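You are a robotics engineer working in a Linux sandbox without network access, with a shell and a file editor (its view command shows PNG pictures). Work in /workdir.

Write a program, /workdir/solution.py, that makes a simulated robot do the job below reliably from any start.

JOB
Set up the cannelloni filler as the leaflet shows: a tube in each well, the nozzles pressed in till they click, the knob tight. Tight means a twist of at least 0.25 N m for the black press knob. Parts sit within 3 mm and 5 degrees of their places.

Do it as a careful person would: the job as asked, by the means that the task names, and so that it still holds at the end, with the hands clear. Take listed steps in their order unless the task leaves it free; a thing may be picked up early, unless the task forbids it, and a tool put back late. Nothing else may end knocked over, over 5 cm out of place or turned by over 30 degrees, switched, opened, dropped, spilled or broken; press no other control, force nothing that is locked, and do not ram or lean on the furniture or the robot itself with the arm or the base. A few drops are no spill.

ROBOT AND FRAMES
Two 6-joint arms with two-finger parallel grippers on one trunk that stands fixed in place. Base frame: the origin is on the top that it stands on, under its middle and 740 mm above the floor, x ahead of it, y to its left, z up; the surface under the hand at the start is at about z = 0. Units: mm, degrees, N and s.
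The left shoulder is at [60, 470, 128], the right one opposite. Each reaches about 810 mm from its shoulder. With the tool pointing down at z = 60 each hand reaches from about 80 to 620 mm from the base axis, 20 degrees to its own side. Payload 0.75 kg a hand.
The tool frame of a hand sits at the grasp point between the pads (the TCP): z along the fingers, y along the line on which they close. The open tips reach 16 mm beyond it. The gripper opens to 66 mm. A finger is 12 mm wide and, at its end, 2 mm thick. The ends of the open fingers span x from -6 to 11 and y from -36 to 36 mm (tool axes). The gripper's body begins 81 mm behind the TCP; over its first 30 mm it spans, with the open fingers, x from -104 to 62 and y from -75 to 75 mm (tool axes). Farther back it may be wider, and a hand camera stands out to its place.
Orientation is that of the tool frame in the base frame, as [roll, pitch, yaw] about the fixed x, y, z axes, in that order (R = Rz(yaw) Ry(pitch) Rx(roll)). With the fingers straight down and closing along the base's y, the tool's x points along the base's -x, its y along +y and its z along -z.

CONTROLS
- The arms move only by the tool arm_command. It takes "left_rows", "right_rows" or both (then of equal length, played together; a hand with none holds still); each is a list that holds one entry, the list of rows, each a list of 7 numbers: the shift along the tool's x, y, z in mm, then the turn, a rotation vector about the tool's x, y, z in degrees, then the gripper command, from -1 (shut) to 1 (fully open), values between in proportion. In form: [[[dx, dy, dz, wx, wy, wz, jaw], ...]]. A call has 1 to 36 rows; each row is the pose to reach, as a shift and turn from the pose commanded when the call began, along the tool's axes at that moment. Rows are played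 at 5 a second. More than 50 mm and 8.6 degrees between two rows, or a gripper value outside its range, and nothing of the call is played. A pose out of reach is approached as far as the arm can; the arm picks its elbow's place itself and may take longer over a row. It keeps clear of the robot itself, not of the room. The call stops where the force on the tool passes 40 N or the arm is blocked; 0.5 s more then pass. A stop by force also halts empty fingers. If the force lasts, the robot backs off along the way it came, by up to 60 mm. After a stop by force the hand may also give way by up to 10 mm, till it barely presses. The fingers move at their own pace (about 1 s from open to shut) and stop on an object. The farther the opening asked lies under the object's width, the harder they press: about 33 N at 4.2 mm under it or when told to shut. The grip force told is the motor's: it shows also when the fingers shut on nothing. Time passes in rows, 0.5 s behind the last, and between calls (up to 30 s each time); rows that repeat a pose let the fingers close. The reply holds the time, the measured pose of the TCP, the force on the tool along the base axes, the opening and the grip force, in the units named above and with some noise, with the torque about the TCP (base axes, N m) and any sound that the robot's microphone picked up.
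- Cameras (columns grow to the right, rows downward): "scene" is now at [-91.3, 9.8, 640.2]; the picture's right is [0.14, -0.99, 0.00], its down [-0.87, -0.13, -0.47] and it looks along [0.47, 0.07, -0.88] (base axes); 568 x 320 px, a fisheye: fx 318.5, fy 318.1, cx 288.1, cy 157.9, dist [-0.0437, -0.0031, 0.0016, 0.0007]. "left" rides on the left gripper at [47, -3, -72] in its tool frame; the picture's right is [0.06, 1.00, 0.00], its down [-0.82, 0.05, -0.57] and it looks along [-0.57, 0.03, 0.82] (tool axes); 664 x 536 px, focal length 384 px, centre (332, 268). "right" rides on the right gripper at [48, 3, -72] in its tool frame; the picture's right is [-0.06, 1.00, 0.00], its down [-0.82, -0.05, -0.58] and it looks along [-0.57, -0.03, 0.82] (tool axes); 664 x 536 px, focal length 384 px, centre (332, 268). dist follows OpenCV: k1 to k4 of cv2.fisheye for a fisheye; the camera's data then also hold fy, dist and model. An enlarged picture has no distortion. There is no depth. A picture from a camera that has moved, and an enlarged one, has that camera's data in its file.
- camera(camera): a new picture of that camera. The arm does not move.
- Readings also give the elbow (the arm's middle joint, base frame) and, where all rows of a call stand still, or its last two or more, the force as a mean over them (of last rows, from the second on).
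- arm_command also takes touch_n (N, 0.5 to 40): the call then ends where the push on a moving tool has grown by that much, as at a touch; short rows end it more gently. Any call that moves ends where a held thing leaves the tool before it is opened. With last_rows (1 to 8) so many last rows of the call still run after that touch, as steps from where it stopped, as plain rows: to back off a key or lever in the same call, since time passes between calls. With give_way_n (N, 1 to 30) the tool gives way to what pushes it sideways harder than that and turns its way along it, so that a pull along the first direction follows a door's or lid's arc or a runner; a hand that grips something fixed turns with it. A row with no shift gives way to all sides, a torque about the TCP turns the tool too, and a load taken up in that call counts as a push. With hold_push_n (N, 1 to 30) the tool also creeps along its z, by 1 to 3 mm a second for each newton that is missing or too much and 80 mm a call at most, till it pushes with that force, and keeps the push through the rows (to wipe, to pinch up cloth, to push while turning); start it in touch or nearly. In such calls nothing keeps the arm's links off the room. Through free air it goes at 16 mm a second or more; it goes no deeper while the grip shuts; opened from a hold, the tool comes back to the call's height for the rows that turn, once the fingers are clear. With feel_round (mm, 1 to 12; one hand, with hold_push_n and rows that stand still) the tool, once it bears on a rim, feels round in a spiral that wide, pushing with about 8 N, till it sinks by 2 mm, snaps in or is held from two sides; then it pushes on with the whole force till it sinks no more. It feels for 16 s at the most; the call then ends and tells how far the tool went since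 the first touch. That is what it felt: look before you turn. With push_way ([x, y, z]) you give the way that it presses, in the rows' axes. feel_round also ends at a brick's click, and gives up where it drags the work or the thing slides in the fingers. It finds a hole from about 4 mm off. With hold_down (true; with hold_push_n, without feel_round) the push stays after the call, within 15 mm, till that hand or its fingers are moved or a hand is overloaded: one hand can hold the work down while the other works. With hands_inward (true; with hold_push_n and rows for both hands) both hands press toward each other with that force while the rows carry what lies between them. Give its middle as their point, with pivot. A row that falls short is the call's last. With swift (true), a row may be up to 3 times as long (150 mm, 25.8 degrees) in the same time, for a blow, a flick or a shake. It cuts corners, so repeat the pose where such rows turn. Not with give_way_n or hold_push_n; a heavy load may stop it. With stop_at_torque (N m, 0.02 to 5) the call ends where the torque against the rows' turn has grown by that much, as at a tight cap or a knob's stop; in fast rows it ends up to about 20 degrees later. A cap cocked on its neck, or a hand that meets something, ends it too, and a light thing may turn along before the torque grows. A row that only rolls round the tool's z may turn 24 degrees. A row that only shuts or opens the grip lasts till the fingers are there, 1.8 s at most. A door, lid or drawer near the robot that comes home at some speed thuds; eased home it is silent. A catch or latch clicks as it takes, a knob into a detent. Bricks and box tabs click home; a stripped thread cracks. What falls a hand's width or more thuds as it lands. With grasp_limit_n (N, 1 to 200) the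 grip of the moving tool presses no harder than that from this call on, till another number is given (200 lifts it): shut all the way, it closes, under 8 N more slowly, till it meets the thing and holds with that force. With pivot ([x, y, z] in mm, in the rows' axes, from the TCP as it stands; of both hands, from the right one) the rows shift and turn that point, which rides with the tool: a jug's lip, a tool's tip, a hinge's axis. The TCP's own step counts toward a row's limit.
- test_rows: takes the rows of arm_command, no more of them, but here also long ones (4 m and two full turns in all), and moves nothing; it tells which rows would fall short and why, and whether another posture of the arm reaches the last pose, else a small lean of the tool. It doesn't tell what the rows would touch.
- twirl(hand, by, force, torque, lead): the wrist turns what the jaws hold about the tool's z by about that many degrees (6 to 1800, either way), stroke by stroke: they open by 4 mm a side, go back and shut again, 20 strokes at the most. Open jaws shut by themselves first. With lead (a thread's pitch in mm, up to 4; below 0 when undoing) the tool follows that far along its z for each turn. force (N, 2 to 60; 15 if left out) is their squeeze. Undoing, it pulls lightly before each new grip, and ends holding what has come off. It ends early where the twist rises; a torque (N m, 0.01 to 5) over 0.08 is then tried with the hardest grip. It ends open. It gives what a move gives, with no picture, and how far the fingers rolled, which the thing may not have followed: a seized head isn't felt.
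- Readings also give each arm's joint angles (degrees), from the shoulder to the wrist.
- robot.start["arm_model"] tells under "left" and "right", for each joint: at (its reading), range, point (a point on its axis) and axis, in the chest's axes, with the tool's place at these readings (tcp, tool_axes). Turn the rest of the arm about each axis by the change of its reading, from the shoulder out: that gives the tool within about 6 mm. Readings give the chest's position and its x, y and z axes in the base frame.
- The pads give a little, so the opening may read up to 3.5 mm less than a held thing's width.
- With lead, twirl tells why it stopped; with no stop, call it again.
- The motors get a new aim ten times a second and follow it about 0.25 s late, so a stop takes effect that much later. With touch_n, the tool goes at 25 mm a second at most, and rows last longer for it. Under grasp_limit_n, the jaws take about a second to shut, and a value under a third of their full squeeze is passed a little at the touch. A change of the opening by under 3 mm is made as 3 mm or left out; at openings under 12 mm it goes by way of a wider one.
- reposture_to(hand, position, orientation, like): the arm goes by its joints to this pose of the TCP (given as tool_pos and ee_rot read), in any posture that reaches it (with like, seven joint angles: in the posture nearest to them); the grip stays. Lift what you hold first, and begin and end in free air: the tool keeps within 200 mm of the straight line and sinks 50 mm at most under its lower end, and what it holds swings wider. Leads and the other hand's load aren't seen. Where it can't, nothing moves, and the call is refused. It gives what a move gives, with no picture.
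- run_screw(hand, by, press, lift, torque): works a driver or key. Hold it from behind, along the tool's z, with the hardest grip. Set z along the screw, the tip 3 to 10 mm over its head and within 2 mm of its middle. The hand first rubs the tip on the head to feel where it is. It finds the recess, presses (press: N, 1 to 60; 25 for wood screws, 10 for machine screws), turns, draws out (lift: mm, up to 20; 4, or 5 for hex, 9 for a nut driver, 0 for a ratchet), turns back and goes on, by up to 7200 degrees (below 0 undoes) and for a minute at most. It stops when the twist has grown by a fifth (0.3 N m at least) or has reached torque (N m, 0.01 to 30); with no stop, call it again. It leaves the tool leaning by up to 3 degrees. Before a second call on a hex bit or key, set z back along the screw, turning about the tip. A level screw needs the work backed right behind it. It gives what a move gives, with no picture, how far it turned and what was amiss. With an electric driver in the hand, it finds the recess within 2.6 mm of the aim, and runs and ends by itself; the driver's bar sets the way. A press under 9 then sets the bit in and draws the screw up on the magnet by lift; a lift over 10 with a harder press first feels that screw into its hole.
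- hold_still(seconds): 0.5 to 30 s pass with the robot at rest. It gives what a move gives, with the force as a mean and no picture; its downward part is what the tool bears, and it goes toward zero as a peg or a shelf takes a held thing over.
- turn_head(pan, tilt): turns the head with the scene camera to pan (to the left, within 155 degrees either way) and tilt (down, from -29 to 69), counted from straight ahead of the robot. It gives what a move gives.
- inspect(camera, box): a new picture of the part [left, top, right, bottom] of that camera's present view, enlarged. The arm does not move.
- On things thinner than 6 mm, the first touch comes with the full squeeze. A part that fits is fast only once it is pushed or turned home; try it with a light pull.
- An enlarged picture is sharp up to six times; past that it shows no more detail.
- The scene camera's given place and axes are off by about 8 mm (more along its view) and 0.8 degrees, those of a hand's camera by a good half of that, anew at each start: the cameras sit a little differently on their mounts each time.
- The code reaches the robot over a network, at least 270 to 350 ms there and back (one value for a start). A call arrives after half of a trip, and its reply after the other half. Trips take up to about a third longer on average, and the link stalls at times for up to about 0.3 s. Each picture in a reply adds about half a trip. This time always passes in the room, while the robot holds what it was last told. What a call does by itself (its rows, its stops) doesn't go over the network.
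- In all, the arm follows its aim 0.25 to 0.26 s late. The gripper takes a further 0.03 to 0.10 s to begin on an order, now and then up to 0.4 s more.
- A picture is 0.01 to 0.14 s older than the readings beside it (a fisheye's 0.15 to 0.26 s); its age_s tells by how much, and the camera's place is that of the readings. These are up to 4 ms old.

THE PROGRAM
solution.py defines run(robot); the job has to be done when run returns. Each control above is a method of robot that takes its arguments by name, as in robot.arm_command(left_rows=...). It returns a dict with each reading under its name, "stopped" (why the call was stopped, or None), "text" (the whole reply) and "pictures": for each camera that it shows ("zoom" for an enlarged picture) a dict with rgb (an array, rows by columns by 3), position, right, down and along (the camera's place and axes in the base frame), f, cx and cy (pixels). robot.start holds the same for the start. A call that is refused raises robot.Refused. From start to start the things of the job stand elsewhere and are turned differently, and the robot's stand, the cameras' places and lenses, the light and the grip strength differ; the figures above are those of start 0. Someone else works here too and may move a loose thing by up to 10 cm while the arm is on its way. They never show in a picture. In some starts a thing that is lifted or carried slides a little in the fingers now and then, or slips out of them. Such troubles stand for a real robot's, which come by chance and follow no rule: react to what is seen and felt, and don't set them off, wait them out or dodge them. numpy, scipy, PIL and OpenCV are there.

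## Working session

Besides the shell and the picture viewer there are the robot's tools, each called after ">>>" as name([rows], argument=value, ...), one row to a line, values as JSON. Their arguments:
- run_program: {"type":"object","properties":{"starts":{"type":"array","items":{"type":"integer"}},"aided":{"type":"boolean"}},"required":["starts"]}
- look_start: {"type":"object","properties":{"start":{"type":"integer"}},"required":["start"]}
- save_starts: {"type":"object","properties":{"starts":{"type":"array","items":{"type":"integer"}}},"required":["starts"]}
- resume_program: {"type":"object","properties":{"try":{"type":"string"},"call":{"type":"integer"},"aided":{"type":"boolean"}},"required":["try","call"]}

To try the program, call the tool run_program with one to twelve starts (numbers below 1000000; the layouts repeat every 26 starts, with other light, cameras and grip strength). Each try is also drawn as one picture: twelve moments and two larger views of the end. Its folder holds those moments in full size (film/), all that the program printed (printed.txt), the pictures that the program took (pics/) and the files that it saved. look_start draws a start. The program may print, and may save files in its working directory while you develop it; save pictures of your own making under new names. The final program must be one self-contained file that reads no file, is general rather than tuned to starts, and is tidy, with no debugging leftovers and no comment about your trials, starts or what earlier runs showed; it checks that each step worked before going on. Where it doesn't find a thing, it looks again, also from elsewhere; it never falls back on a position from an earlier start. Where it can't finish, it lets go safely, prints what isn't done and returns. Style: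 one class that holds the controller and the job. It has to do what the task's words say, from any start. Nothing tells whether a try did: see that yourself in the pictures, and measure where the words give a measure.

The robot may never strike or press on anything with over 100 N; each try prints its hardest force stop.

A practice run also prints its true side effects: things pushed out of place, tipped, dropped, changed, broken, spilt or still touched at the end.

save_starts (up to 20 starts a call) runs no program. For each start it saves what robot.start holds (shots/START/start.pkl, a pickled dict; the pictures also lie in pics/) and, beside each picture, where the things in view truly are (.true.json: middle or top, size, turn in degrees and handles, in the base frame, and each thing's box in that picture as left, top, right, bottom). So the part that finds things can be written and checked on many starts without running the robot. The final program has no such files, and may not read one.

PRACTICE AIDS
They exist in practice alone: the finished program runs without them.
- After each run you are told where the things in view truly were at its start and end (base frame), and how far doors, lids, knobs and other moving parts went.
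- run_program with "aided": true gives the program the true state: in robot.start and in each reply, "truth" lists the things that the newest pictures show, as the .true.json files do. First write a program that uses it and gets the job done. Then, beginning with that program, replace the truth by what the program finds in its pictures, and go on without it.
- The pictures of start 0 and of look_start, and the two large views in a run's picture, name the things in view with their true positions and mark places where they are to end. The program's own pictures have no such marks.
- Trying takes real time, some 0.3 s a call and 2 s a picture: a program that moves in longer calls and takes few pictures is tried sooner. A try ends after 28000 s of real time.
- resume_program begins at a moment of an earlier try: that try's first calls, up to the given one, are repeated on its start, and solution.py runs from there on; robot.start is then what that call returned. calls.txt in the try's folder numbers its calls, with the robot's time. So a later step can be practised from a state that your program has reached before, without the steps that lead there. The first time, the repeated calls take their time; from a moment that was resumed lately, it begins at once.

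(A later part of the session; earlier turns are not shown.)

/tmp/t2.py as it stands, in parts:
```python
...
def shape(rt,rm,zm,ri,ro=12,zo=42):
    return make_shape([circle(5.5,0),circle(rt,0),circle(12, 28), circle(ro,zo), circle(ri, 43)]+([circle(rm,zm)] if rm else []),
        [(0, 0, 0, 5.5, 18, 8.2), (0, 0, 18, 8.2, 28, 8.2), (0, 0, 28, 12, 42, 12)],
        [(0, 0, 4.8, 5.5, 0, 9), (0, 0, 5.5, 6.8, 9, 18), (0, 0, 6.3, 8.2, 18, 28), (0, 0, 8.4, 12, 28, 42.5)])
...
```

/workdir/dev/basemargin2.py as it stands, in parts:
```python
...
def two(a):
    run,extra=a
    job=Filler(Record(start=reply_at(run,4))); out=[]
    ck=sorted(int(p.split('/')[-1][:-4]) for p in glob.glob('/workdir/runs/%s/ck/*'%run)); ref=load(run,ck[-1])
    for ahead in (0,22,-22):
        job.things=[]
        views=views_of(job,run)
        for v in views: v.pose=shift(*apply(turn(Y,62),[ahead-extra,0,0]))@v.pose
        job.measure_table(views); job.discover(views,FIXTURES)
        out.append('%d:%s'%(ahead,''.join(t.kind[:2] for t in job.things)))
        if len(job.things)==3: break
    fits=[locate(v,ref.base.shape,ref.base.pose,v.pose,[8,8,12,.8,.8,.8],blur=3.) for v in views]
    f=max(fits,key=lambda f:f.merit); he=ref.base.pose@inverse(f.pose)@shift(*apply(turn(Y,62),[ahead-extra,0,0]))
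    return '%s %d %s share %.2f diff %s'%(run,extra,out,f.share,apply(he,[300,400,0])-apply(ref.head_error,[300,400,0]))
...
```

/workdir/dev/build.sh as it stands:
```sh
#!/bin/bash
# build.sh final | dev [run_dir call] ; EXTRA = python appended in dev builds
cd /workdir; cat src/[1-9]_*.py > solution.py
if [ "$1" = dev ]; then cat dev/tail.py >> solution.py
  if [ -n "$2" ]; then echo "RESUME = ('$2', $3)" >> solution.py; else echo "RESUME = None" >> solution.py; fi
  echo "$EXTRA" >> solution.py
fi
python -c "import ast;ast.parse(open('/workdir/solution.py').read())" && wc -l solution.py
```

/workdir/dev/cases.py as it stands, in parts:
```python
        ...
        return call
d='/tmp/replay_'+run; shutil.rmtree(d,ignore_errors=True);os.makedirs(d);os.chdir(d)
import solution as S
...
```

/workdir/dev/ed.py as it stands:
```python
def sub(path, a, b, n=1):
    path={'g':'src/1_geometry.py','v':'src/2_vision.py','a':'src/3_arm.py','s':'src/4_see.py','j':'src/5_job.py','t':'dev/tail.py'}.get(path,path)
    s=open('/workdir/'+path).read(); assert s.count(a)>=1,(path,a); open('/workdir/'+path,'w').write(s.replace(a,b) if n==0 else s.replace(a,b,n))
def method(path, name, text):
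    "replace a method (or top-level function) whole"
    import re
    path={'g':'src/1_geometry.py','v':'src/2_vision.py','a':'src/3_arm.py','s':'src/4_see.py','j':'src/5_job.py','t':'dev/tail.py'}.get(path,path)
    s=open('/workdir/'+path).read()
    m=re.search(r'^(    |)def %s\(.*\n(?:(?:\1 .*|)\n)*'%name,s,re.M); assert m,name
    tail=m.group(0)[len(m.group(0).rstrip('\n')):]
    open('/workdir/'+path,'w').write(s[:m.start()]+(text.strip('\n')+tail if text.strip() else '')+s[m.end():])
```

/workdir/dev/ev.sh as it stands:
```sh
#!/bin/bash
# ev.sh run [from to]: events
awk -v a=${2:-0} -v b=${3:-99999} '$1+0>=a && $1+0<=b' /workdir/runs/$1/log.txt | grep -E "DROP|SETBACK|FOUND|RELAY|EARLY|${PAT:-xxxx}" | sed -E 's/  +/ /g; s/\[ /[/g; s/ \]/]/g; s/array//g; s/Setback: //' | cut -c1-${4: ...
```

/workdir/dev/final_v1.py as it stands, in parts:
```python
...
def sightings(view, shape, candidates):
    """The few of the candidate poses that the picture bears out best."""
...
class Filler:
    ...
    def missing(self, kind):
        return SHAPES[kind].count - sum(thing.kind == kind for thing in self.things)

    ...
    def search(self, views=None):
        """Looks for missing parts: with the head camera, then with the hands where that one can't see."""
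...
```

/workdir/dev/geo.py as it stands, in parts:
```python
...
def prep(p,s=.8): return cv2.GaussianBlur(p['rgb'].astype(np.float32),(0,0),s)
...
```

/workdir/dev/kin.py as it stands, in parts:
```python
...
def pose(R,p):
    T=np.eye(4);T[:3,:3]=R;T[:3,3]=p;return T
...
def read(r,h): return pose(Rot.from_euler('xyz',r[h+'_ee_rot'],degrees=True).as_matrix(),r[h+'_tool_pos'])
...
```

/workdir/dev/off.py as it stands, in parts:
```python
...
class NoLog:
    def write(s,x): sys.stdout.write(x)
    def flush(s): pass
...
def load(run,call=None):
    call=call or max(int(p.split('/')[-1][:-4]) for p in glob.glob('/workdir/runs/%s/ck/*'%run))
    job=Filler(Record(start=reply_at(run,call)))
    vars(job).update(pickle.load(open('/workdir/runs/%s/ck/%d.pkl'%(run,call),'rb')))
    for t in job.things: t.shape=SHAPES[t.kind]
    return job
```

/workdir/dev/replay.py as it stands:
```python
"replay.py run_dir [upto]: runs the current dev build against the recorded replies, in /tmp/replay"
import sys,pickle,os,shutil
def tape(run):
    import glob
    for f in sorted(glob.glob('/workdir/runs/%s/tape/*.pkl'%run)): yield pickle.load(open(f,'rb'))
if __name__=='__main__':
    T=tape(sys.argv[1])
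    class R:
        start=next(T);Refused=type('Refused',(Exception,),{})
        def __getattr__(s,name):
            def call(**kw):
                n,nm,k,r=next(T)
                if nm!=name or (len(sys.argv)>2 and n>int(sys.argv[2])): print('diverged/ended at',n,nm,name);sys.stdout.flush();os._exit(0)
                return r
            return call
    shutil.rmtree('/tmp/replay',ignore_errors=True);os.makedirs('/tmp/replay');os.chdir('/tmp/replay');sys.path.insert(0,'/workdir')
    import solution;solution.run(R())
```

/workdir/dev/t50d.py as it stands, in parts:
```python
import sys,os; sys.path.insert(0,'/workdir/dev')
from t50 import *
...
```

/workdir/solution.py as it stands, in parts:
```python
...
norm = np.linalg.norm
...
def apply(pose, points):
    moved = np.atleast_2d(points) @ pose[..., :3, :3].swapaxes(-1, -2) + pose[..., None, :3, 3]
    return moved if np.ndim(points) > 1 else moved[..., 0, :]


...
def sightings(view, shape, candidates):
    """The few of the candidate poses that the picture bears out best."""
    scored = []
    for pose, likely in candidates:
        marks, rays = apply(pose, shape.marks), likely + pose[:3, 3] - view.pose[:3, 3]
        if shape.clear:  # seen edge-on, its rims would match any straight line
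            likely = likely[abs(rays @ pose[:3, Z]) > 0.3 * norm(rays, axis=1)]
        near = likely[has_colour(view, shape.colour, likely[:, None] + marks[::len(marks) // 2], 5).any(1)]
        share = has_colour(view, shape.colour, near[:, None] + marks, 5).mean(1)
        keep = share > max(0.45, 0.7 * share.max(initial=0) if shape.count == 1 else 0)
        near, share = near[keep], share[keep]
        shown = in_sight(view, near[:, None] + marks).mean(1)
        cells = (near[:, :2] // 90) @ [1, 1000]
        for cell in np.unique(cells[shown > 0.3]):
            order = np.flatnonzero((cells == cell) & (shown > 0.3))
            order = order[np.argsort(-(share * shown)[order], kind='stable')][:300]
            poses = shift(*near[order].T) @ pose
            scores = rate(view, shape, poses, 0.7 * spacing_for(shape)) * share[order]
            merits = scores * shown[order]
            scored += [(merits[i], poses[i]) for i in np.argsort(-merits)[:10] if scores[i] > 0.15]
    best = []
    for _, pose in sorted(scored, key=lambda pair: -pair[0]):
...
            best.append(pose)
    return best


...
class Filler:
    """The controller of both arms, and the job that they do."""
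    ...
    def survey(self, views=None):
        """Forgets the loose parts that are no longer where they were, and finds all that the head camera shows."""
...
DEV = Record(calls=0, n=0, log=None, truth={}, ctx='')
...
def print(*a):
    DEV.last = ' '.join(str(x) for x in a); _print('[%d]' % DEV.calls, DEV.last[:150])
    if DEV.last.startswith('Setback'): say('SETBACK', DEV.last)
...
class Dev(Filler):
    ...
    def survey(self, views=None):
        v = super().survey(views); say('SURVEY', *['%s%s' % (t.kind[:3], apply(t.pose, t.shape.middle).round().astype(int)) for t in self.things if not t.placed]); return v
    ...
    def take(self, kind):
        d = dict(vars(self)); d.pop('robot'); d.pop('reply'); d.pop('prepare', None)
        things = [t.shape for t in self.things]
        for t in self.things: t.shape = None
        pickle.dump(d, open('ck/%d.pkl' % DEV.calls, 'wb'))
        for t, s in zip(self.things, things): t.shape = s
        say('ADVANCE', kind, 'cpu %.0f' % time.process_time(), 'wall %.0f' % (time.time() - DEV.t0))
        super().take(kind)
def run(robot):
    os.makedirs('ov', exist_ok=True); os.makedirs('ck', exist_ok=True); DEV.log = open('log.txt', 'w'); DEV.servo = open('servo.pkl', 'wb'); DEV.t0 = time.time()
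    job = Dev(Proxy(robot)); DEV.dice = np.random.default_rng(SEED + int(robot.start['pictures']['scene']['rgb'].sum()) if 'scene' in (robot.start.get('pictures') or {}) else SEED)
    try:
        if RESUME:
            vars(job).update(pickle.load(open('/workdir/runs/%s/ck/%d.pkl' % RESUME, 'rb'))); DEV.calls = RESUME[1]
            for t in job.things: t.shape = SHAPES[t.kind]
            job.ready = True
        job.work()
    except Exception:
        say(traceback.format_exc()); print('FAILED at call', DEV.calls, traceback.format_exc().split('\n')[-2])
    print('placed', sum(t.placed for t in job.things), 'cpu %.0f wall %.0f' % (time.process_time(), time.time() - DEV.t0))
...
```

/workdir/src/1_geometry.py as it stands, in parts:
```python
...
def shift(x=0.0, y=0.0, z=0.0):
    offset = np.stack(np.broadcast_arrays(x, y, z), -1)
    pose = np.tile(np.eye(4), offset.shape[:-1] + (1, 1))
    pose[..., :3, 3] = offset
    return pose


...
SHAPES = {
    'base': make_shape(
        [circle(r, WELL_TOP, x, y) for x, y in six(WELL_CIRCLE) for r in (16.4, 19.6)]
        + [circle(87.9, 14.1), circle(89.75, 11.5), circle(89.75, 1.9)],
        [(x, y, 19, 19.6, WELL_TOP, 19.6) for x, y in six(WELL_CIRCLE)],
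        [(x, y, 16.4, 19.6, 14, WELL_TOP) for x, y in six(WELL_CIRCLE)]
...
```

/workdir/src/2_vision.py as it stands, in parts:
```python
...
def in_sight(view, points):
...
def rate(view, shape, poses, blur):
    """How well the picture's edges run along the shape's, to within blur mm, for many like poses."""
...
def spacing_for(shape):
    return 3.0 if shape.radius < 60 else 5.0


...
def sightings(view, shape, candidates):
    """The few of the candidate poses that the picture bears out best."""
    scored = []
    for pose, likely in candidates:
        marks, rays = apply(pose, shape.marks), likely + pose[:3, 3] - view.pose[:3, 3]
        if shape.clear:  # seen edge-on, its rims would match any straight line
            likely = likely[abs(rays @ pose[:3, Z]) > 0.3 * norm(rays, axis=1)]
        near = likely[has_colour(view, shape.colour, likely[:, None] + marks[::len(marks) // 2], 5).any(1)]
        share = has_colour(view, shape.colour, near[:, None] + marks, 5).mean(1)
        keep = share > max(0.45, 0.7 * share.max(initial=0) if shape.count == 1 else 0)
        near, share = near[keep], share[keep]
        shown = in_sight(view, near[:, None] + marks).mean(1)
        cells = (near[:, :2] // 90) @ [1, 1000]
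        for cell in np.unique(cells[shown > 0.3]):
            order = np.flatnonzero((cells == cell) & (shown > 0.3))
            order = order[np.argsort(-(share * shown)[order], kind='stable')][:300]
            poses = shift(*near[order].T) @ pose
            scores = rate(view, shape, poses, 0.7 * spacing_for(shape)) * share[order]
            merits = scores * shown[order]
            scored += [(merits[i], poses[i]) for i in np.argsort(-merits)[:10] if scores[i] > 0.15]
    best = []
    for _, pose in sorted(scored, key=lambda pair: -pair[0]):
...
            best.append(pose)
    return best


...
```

View /workdir/v/k50d.png

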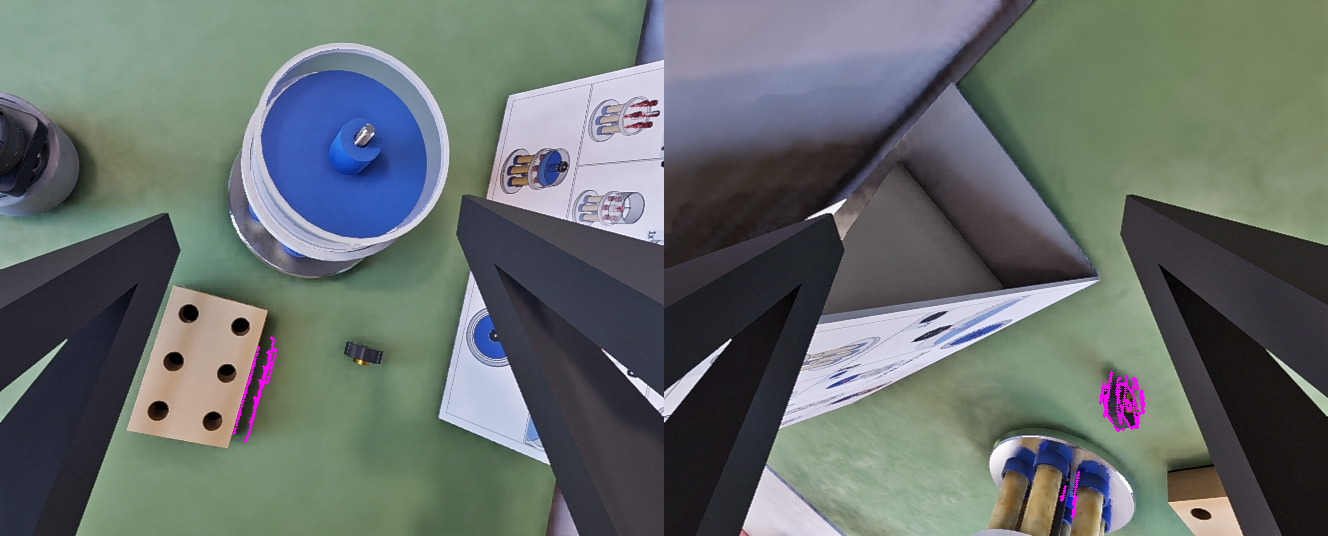

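```bash
cd /workdir && python - <<'E'
import sys; sys.path.insert(0,'dev')
from ed import *
sub('v',"""        if len(best) < shape.count + 4 and all(norm(apply(pose - other, shape.middle)) > 14 for other in best):
            best.append(pose)
    return best
""","""        if len(best) < (14 if shape.radius < 60 else 4) and not any(alike(shape, pose, other) for other in best):
            best.append(pose)
    return best


def alike(shape, pose, other):
    return norm(apply(pose - other, shape.middle)) < 14 and (shape.reversible or pose[:3, Z] @ other[:3, Z] > -0.5)
""")
E
bash dev/build.sh dev
cat > dev/prep.py <<'E'
"prep.py run: replays prepare with the current build and compares what is found with the run's first checkpoint"
import sys,pickle,os,shutil,glob,time
sys.path[:0]=['/workdir/dev','/workdir']
from replay import tape
run=sys.argv[1]; T=tape(run)
def end(*a): print(run,*a); sys.stdout.flush(); os._exit(0)
class R:
    start=next(T);Refused=type('Refused',(Exception,),{})
    def __getattr__(s,name):
        def call(**kw):
            n,nm,k,r=next(T)
            if nm!=name: report('diverged %d'%n)
            return r
        return call
d='/tmp/replay_'+run; shutil.rmtree(d,ignore_errors=True);os.makedirs(d);os.chdir(d)
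import solution as S, numpy as np
def report(tag):
    job=J[0]; c=sorted(int(p.split('/')[-1][:-4]) for p in glob.glob('/workdir/runs/%s/ck/*'%run)); c=[x for x in c if x>0][0]
    old=pickle.load(open('/workdir/runs/%s/ck/%d.pkl'%(run,c),'rb'))['things']
    worst=max((min([np.linalg.norm((t.pose-o.pose)[:3,3]) for o in old if o.kind==t.kind]+[999]),t.kind) for t in job.things)
    end(tag,'calls',S.DEV.calls,'was',c,'things',len(job.things),len(old),'worst %.1f %s'%worst,'cpu %.0f'%time.process_time())
J=[]; p=S.Filler.prepare
def prepare(self):
    J.append(self); p(self); report('ok')
S.Filler.prepare=prepare
S.run(R())
E
ls -d runs/038_*/tape runs/034_start1*/tape runs/031_*/tape | cut -d/ -f2 | OMP_NUM_THREADS=1 OPENBLAS_NUM_THREADS=1 timeout 570 xargs -P2 -n1 python dev/prep.py
```

```text
1983 solution.py
031_start79 ok calls 36 was 36 things 20 20 worst 0.9 leaflet cpu 42
031_start78 diverged 40 calls 39 was 35 things 19 20 worst 0.0 knob cpu 54
031_start80 ok calls 38 was 38 things 20 20 worst 0.1 tube cpu 46
031_start81 ok calls 37 was 37 things 20 20 worst 1.2 tube cpu 46
031_start82 ok calls 35 was 35 things 20 20 worst 0.0 tube cpu 44
[8] FAILED at call 8 ValueError: max() iterable argument is empty
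[8] placed 0 cpu 10 wall 10
031_start83 ok calls 37 was 37 things 20 20 worst 0.0 tube cpu 44
031_start86 ok calls 37 was 37 things 20 20 worst 0.0 tube cpu 45
031_start85 ok calls 36 was 36 things 20 20 worst 0.0 tube cpu 47
031_start87 ok calls 36 was 36 things 20 20 worst 0.0 tube cpu 41
031_start88 ok calls 35 was 35 things 20 20 worst 47.3 nozzle cpu 42
[38] FAILED at call 38 KeyError: 'right'
[38] placed 0 cpu 48 wall 49
031_start90 ok calls 37 was 37 things 20 20 worst 0.2 nozzle cpu 60
034_start105 ok calls 36 was 36 things 20 20 worst 0.0 tube cpu 41
034_start106 ok calls 37 was 37 things 20 20 worst 3.2 leaflet cpu 43
034_start107 ok calls 36 was 36 things 20 20 worst 0.1 tube cpu 51
034_start108 ok calls 36 was 36 things 20 20 worst 0.0 tube cpu 47
034_start109 ok calls 36 was 36 things 20 20 worst 0.0 tube cpu 51
034_start110 ok calls 39 was 39 things 20 20 worst 0.0 tube cpu 61
038_start16 ok calls 35 was 35 things 20 20 worst 0.2 disc cpu 51
038_start23 ok calls 36 was 36 things 20 20 worst 0.0 tube cpu 52
038_start24 ok calls 37 was 37 things 20 20 worst 0.0 tube cpu 46
038_start25 ok calls 36 was 36 things 20 20 worst 0.0 tube cpu 47
038_start39 diverged 17 calls 16 was 37 things 20 20 worst 17.5 knob cpu 21
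```

```bash
cd /workdir && python dev/t50b.py | cut -c1-250
```

```text
453 [375.9 -93.8  19.2] share 0.81 n 110 colour 0.83 rate 0.38 q 0.42 False hub 0.00 -0.00 | found ['[376. -90.  19.] t90 0.64 0.27', '[375. -94.  19.] t90 0.82 0.67', '[388. -94.  19.] t90 0.58 0.20', '[389. -94.  19.] t90 0.65 0.21', '[360. -92.  1
455 [375.3 -95.2  17.7] share 1.00 n 114 colour 1.00 rate 0.57 q 0.76 False hub -0.00 -1.00 | found ['[375. -94.  19.] t90 0.99 0.74', '[375. -89.  19.] t90 0.69 0.46', '[ 375. -104.    9.] t180 0.34 0.15']
458 [374.1 -92.1  17.8] share 0.98 n 134 colour 0.92 rate 0.60 q 0.69 True hub 1.00 -0.00 | found ['[375. -88.  19.] t90 0.87 0.81', '[374. -93.  19.] t90 0.98 0.94', '[368. -78.  10.] t180 0.34 0.13', '[361. -90.  19.] t90 0.43 0.06']
498 [374.2 -92.9  19.6] share 0.93 n 129 colour 1.00 rate 0.40 q 0.59 True hub 0.00 -0.00 | found ['[370. -87.  19.] t90 0.71 0.41', '[370. -93.  19.] t90 0.88 0.74']
510 [375.3 -89.8  18.8] share 0.96 n 129 colour 1.00 rate 0.56 q 0.71 True hub 1.00 -0.00 | found ['[376. -85.  19.] t90 0.84 0.85', '[376. -90.  19.] t90 0.95 0.96', '[390. -89.  19.] t90 0.52 0.27', '[393. -93.  19.] t90 0.50 0.19', '[360. -73.  10
515 [376.4 -94.3  19.4] share 0.91 n 119 colour 0.92 rate 0.43 q 0.54 False hub -0.00 -0.00 | found ['[377. -89.  19.] t90 0.74 0.41', '[377. -94.  19.] t90 0.91 0.54', '[391. -94.  19.] t90 0.45 0.16']
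420 [ 476.2 -369.7   10.4] share 0.72 n 99 colour 1.00 rate 0.61 q 0.56 False hub 1.00 0.00 | found ['[ 476. -370.   10.] t180 0.73 0.56', '[ 476. -370.    8.] t0 0.50 0.34', '[ 467. -361.   19.] t90 0.09 0.00', '[ 468. -355.   19.] t90 0.12 0.01', '
422 [ 477.4 -369.8   11.3] share 0.85 n 119 colour 0.83 rate 0.58 q 0.54 False hub 1.00 -0.00 | found ['[ 478. -370.   11.] t180 0.86 0.54', '[ 477. -370.    9.] t0 0.46 0.25', '[ 478. -358.   19.] t90 0.23 0.05', '[ 465. -368.   20.] t90 0.15 0.03',
435 [ 348.6 -150.8    9.6] share 0.76 n 103 colour 0.92 rate 0.65 q 0.57 False hub 1.00 0.00 | found ['[ 349. -151.   10.] t180 0.76 0.62', '[ 349. -151.    8.] t0 0.56 0.35', '[ 355. -142.   19.] t90 0.14 0.00']
437 [ 348.3 -150.4    9.6] share 0.77 n 106 colour 0.75 rate 0.68 q 0.48 False hub 1.00 0.00 | found ['[ 348. -150.    8.] t0 0.50 0.22', '[ 354. -151.   10.] t180 0.24 0.06', '[ 349. -137.   19.] t90 0.12 0.00', '[ 357. -136.   19.] t90 0.09 0.00']
```

```bash
cd /workdir && python - <<'E'
s=open('dev/prep.py').read()
s=s.replace("def report(tag):","""if os.environ.get('OLD'):
    import re; exec(re.search(r'^def sightings.*?\\n\\n\\n',open('/workdir/dev/final_v1.py').read(),re.S|re.M).group(0),vars(S))
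def report(tag):""").replace("for t in job.things)\n","for t in job.things) if job.things else (0,'')\n").replace("'worst %.1f %s'%worst,","'worst %.1f %s'%worst,'missing',[k for k in S.SHAPES if job.missing(k)],")
open('dev/prep.py','w').write(s)
E
export OMP_NUM_THREADS=1 OPENBLAS_NUM_THREADS=1
echo 031_start78 031_start84 031_start88 034_start104 038_start39 | OLD=1 xargs -P2 -n1 python dev/prep.py; echo; echo 031_start78 031_start84 031_start88 034_start104 038_start39 | xargs -P2 -n1 python dev/prep.py
```

```text
031_start84 diverged 9 calls 8 was 16 things 0 1 worst 0.0  missing ['base', 'leaflet', 'block', 'disc', 'piston', 'barrel', 'tube', 'sleeve', 'nozzle', 'knob'] cpu 8
031_start78 ok calls 35 was 35 things 20 20 worst 0.0 tube missing [] cpu 39
031_start88 ok calls 35 was 35 things 20 20 worst 0.0 tube missing [] cpu 32
038_start39 ok calls 37 was 37 things 20 20 worst 0.0 tube missing [] cpu 33
034_start104 ok calls 35 was 35 things 20 20 worst 0.0 tube missing [] cpu 37

031_start84 diverged 9 calls 8 was 16 things 0 1 worst 0.0  missing ['base', 'leaflet', 'block', 'disc', 'piston', 'barrel', 'tube', 'sleeve', 'nozzle', 'knob'] cpu 11
031_start78 diverged 40 calls 39 was 35 things 19 20 worst 0.0 knob missing ['nozzle'] cpu 59
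031_start88 ok calls 35 was 35 things 20 20 worst 47.3 nozzle missing [] cpu 48
038_start39 diverged 17 calls 16 was 37 things 20 20 worst 17.5 knob missing [] cpu 21
[38] FAILED at call 38 KeyError: 'right'
[38] placed 0 cpu 56 wall 56
```

```bash
cd /workdir && python - <<'E'
import sys; sys.path.insert(0,'dev')
from ed import *
method('v','alike','''
def alike(shape, pose, other):
    """Whether two poses lead to the same fit. The knob's ends are too alike to be told apart before that."""
    facing = pose[:3, Z] @ other[:3, Z]
    return norm(apply(pose - other, shape.middle)) < 14 and (facing > -0.5 or shape is not SHAPES['knob'])
''')
E
bash dev/build.sh dev; export OMP_NUM_THREADS=1 OPENBLAS_NUM_THREADS=1
echo 031_start78 031_start88 034_start104 038_start39 038_start41 038_start43 038_start45 038_start46 038_start48 038_start50 038_start51 031_start79 031_start81 031_start90 034_start106 034_start110 038_start16 038_start23 | xargs -P2 -n1 python dev/prep.py
```

```text
1985 solution.py
031_start88 ok calls 35 was 35 things 20 20 worst 47.3 nozzle missing [] cpu 48
031_start78 diverged 40 calls 39 was 35 things 19 20 worst 0.0 knob missing ['nozzle'] cpu 59
038_start39 diverged 17 calls 16 was 37 things 20 20 worst 17.5 knob missing [] cpu 21
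[38] FAILED at call 38 KeyError: 'right'
[38] placed 0 cpu 55 wall 56
038_start41 ok calls 36 was 36 things 20 20 worst 0.0 tube missing [] cpu 54
038_start43 ok calls 37 was 37 things 20 20 worst 0.0 tube missing [] cpu 52
038_start45 ok calls 36 was 36 things 20 20 worst 0.0 tube missing [] cpu 67
038_start46 ok calls 36 was 36 things 20 20 worst 0.1 tube missing [] cpu 49
[39] FAILED at call 39 KeyError: 'right'
[39] placed 0 cpu 51 wall 52
038_start50 ok calls 37 was 37 things 20 20 worst 0.0 tube missing [] cpu 51
031_start79 ok calls 36 was 36 things 20 20 worst 0.9 leaflet missing [] cpu 48
038_start51 ok calls 37 was 37 things 20 20 worst 0.0 tube missing [] cpu 53
031_start81 ok calls 37 was 37 things 20 20 worst 1.2 tube missing [] cpu 53
031_start90 ok calls 37 was 37 things 20 20 worst 0.2 nozzle missing [] cpu 71
034_start106 ok calls 37 was 37 things 20 20 worst 3.2 leaflet missing [] cpu 51
034_start110 ok calls 39 was 39 things 20 20 worst 0.0 tube missing [] cpu 61
038_start16 ok calls 35 was 35 things 20 20 worst 0.2 disc missing [] cpu 51
038_start23 ok calls 36 was 36 things 20 20 worst 0.0 tube missing [] cpu 53
```

```bash
cd /workdir && python - <<'E'
s=open('dev/prep.py').read()
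s=s.replace("J=[]; p=S.Filler.prepare","""def search(self,views=None):
    c=sorted(int(p.split('/')[-1][:-4]) for p in glob.glob('/workdir/runs/%s/ck/*'%run)); c=[x for x in c if x>0][0]
    old=pickle.load(open('/workdir/runs/%s/ck/%d.pkl'%(run,c),'rb'))['things']
    pickle.dump((dict(vars(self),robot=None),views,old),open('/tmp/sv_%s.pkl'%run,'wb')); end('saved')
if os.environ.get('SAVE'): S.Filler.search=search
J=[]; p=S.Filler.prepare""")
open('dev/prep.py','w').write(s)
E
export OMP_NUM_THREADS=1 OPENBLAS_NUM_THREADS=1
ls -d runs/038_*/tape runs/034_start1*/tape runs/031_*/tape | cut -d/ -f2 | grep -v 84 | OLD=1 SAVE=1 timeout 570 xargs -P2 -n1 python dev/prep.py | tr '\n' ' '
```

```text
031_start79 saved 031_start78 saved 031_start80 saved 031_start81 saved 031_start82 saved 031_start83 saved 031_start85 saved 031_start86 saved 031_start87 saved 031_start88 saved 031_start90 saved 034_start104 saved 034_start105 saved 034_start106 saved 034_start107 saved 034_start108 saved 034_start109 saved 034_start110 saved 038_start16 saved 038_start23 saved 038_start24 saved 038_start25 saved 038_start39 saved 038_start41 saved 038_start43 saved 038_start45 saved 038_start46 saved 038_start48 saved 038_start50 saved 038_start51 saved 
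```

```bash
cd /workdir && cat > dev/sv.py <<'E'
"sv.py run...: the first survey on saved views, old and new sightings, against what the run had in the end"
import sys,pickle,os,re,time
sys.path[:0]=['/workdir/dev','/workdir']
os.makedirs('/tmp/w/ov',exist_ok=True); os.chdir('/tmp/w')
import solution as S, numpy as np
from solution import norm,apply
S.DEV.log=open('/dev/null','w'); new=S.sightings
exec(re.search(r'^def sightings.*?\n\n\n',open('/workdir/dev/final_v1.py').read(),re.S|re.M).group(0),vars(S)); old_s=S.sightings
def load(run):
    d,views,old=pickle.load(open('/tmp/sv_%s.pkl'%run,'rb')); job=object.__new__(S.Filler); vars(job).update(d)
    for t in job.things: t.shape=S.SHAPES[t.kind]
    return job,views,old
if __name__=='__main__':
  for run in sys.argv[1:]:
    out=[run]
    for f in (old_s,new)[int(os.environ.get('NEW',0)):]:
        S.sightings=f; job,views,old=load(run); t0=time.process_time(); job.survey(views)
        mid=lambda t:apply(t.pose,S.SHAPES[t.kind].middle)
        odd=lambda A,B:['%s%s'%(t.kind,mid(t).round()) for t in A if not any(o.kind==t.kind and norm((t.pose-o.pose)[:3,3])<8 for o in B)]
        out+=['| miss',odd(old,job.things),'false',odd(job.things,old),'%.0fs'%(time.process_time()-t0)]
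    print(*out,flush=True)
E
export OMP_NUM_THREADS=1 OPENBLAS_NUM_THREADS=1; ls /tmp/sv_*.pkl | sed 's/.*sv_//;s/.pkl//' | xargs -P2 -n5 python dev/sv.py
```

```text
031_start83 | miss [] false [] 5s | miss [] false [] 9s
031_start78 | miss [] false [] 6s | miss ['nozzle[ 299. -272.   10.]'] false [] 11s
031_start85 | miss [] false [] 5s | miss [] false [] 9s
031_start79 | miss [] false [] 5s | miss [] false [] 9s
031_start86 | miss [] false [] 5s | miss [] false [] 10s
031_start80 | miss [] false [] 5s | miss [] false [] 10s
031_start87 | miss [] false [] 5s | miss [] false [] 9s
031_start81 | miss [] false [] 5s | miss [] false [] 10s
031_start88 | miss [] false [] 5s | miss ['nozzle[ 333. -257.   10.]'] false ['nozzle[ 334. -276.   10.]'] 9s
031_start82 | miss [] false [] 5s | miss [] false [] 9s
031_start90 | miss [] false [] 6s | miss [] false [] 12s
034_start108 | miss [] false [] 5s | miss [] false [] 10s
034_start104 | miss [] false [] 6s | miss ['nozzle[ 300. -272.   10.]'] false [] 10s
034_start109 | miss [] false [] 5s | miss [] false [] 9s
034_start105 | miss [] false [] 5s | miss [] false [] 9s
034_start110 | miss [] false [] 5s | miss [] false [] 9s
034_start106 | miss [] false [] 5s | miss [] false [] 10s
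038_start16 | miss [] false [] 5s | miss [] false [] 9s
038_start23 | miss [] false [] 6s | miss [] false [] 10s
034_start107 | miss [] false [] 6s | miss [] false [] 12s
038_start24 | miss [] false [] 5s | miss [] false [] 9s
038_start45 | miss [] false [] 6s | miss [] false [] 12s
038_start25 | miss [] false [] 5s | miss [] false [] 9s
038_start46 | miss [] false [] 5s | miss [] false [] 9s
038_start39 | miss [] false [] 5s | miss [] false [] 10s
038_start48 | miss [] false [] 5s | miss ['nozzle[468.   7.  10.]'] false [] 9s
038_start50 | miss [] false [] 5s | miss [] false [] 9s
038_start41 | miss [] false [] 6s | miss [] false [] 10s
038_start43 | miss [] false [] 5s | miss [] false [] 9s
038_start51 | miss [] false [] 6s | miss [] false [] 10s
```

```bash
cd /workdir && python - <<'E'
import sys; sys.path.insert(0,'dev')
from ed import *
sub('v',"""        near, share = near[keep], share[keep]
        shown = in_sight(view, near[:, None] + marks).mean(1)
        cells = (near[:, :2] // 90) @ [1, 1000]
        for cell in np.unique(cells[shown > 0.3]):
            order = np.flatnonzero((cells == cell) & (shown > 0.3))
            order = order[np.argsort(-(share * shown)[order], kind='stable')][:300]
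            poses = shift(*near[order].T) @ pose
            scores = rate(view, shape, poses, 0.7 * spacing_for(shape)) * share[order]
            merits = scores * shown[order]
            scored += [(merits[i], poses[i]) for i in np.argsort(-merits)[:10] if scores[i] > 0.15]
""","""        if shape.colour == 'black':  # as are the fingers, and the shade inside other things
            keep[keep] = in_sight(view, near[keep, None] + marks).mean(1) > 0.3
        near, share = near[keep], share[keep]
        cells = (near[:, :2] // 90) @ [1, 1000]
        for cell in np.unique(cells):
            order = np.flatnonzero(cells == cell)
            order = order[np.argsort(-share[order], kind='stable')][:300]
            poses = shift(*near[order].T) @ pose
            scores = rate(view, shape, poses, 0.7 * spacing_for(shape)) * share[order]
            scored += [(scores[i], poses[i]) for i in np.argsort(-scores)[:10] if scores[i] > 0.15]
""")
E
bash dev/build.sh dev; export OMP_NUM_THREADS=1 OPENBLAS_NUM_THREADS=1; ls /tmp/sv_*.pkl | sed 's/.*sv_//;s/.pkl//' | NEW=1 xargs -P2 -n5 python dev/sv.py | grep -v 'miss \[\] false \[\]'; python dev/t50b.py | cut -c1-200
```

```text
1985 solution.py
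453 [375.9 -93.8  19.2] share 0.81 n 110 colour 0.83 rate 0.38 q 0.42 False hub 0.00 -0.00 | found ['[376. -90.  19.] t90 0.64 0.27', '[375. -94.  19.] t90 0.82 0.67']
455 [375.3 -95.2  17.7] share 1.00 n 114 colour 1.00 rate 0.57 q 0.76 False hub -0.00 -1.00 | found ['[375. -94.  19.] t90 0.99 0.74', '[375. -89.  19.] t90 0.69 0.46', '[ 375. -104.    9.] t180 0.34 
458 [374.1 -92.1  17.8] share 0.98 n 134 colour 0.92 rate 0.60 q 0.69 True hub 1.00 -0.00 | found ['[375. -88.  19.] t90 0.87 0.81', '[374. -93.  19.] t90 0.98 0.94', '[368. -78.  10.] t180 0.34 0.13'
498 [374.2 -92.9  19.6] share 0.93 n 129 colour 1.00 rate 0.40 q 0.59 True hub 0.00 -0.00 | found ['[370. -87.  19.] t90 0.71 0.41']
510 [375.3 -89.8  18.8] share 0.96 n 129 colour 1.00 rate 0.56 q 0.71 True hub 1.00 -0.00 | found ['[376. -85.  19.] t90 0.84 0.85', '[376. -90.  19.] t90 0.95 0.96', '[390. -89.  19.] t90 0.52 0.27',
515 [376.4 -94.3  19.4] share 0.91 n 119 colour 0.92 rate 0.43 q 0.54 False hub -0.00 -0.00 | found ['[377. -89.  19.] t90 0.74 0.41']
420 [ 476.2 -369.7   10.4] share 0.72 n 99 colour 1.00 rate 0.61 q 0.56 False hub 1.00 0.00 | found ['[ 476. -370.   10.] t180 0.73 0.56', '[ 476. -370.    8.] t0 0.50 0.34', '[ 467. -361.   19.] t90 
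422 [ 477.4 -369.8   11.3] share 0.85 n 119 colour 0.83 rate 0.58 q 0.54 False hub 1.00 -0.00 | found ['[ 478. -370.   11.] t180 0.86 0.54', '[ 477. -370.    9.] t0 0.46 0.25', '[ 478. -358.   19.] t9
435 [ 348.6 -150.8    9.6] share 0.76 n 103 colour 0.92 rate 0.65 q 0.57 False hub 1.00 0.00 | found ['[ 349. -151.   10.] t180 0.76 0.62', '[ 349. -151.    8.] t0 0.56 0.35', '[ 355. -142.   19.] t90
437 [ 348.3 -150.4    9.6] share 0.77 n 106 colour 0.75 rate 0.68 q 0.48 False hub 1.00 0.00 | found ['[ 348. -150.    8.] t0 0.50 0.22', '[ 354. -151.   10.] t180 0.24 0.06', '[ 349. -137.   19.] t90
```

```bash
cd /workdir && ls runs/038_start50/ck | sort -n | tail -12 | tr '\n' ' '; bash dev/ev.sh 038_start50 385 445 170
```

```text
331.pkl 357.pkl 383.pkl 401.pkl 418.pkl 420.pkl 433.pkl 435.pkl 489.pkl 569.pkl 649.pkl 729.pkl 411 SETBACK the right arm was stopped: stopped in row 8 (right hand): the held thing left the tool; the commanded pose is now the measured one.
418 FOUND knob [476. -371.9 9.4] tilt 180 survey 3s
418 PLAN knob 0.3s ('right', ([476. , -371.9, 18.9]), 'tilt 153', 'cost 4.0', 'RELAY', ([380. , -99.4, 22.4]))
420 PLAN knob 1.2s ('right', ([476.3, -369.7, -4.]), 'tilt 0', 'cost 12.5', 'RELAY', ([350., -150., 0.]))
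435 PLAN knob 0.3s ('right', ([348.4, -150.8, 18.8]), 'tilt 153', 'cost 4.1', 'RELAY', ([380. , -99.4, 22.4]))
```

```bash
cd /workdir && bash dev/build.sh dev 038_start50 418
```

```text
1985 solution.py
```

>>> resume_program(try="038_start50", call=418, aided=true)

```text
start 50: the program ran to its end; ended at 1286 s after 144 calls; force stops 0; side effects: none; picture: runs/039_start50/film.png
truly, at the start (base frame, mm): cannelloni tube middle [144.0, 198.0, 45.0], turned -72.0 degrees; cannelloni tube middle [247.0, 330.0, 45.0], turned -15.0 degrees; cannelloni tube middle [248.0, 225.0, 45.0], turned -95.0 degrees; cannelloni tube middle [418.0, 178.0, 45.0], turned -152.0 degrees; cannelloni tube middle [268.0, 498.0, 45.0], turned 42.0 degrees; cannelloni tube middle [92.0, 119.0, 45.0], turned 74.0 degrees; black spacer sleeve middle [408.0, 40.0, 48.0], turned -62.0 degrees; white nozzle disc middle [368.0, 304.0, 15.0], turned -84.0 degrees; clear barrel middle [255.0, -325.0, 28.0], turned -90.0 degrees; blue piston middle [374.0, -162.0, 20.0], turned -94.0 degrees; red nozzle middle [100.0, -150.0, 10.0], turned -117.0 degrees; red nozzle middle [13.0, -267.0, 10.0], turned 78.0 degrees; red nozzle middle [28.0, -156.0, 10.0], turned 40.0 degrees; red nozzle middle [65.0, -247.0, 10.0], turned -156.0 degrees; red nozzle middle [369.0, -349.0, 10.0], turned -86.0 degrees; red nozzle middle [120.0, -60.0, 10.0], turned -53.0 degrees
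truly, at the end (base frame, mm): cannelloni tube middle [232.0, 36.0, 59.0], turned 63.0 degrees; cannelloni tube middle [231.0, 85.0, 59.0], turned -103.0 degrees; cannelloni tube middle [275.0, 10.0, 59.0], turned 60.0 degrees; white nozzle disc middle [275.0, 61.0, 125.0], turned 90.0 degrees; clear barrel middle [275.0, 62.0, 145.0], turned 107.0 degrees; blue piston middle [275.0, 60.0, 160.0], turned -175.0 degrees; red nozzle middle [232.0, 35.0, 111.0], turned -132.0 degrees; black press knob middle [275.0, 60.0, 189.0], turned 145.0 degrees; nozzle block middle [215.0, -140.0, 17.0], turned -90.0 degrees
[562] The filler is set up.
[562] placed 17 cpu 25 wall 639
```

```bash
cd /workdir && EXTRA='DROP = dict(knob=(1,1)); SEED = 11' bash dev/build.sh dev
```

```text
1985 solution.py
```

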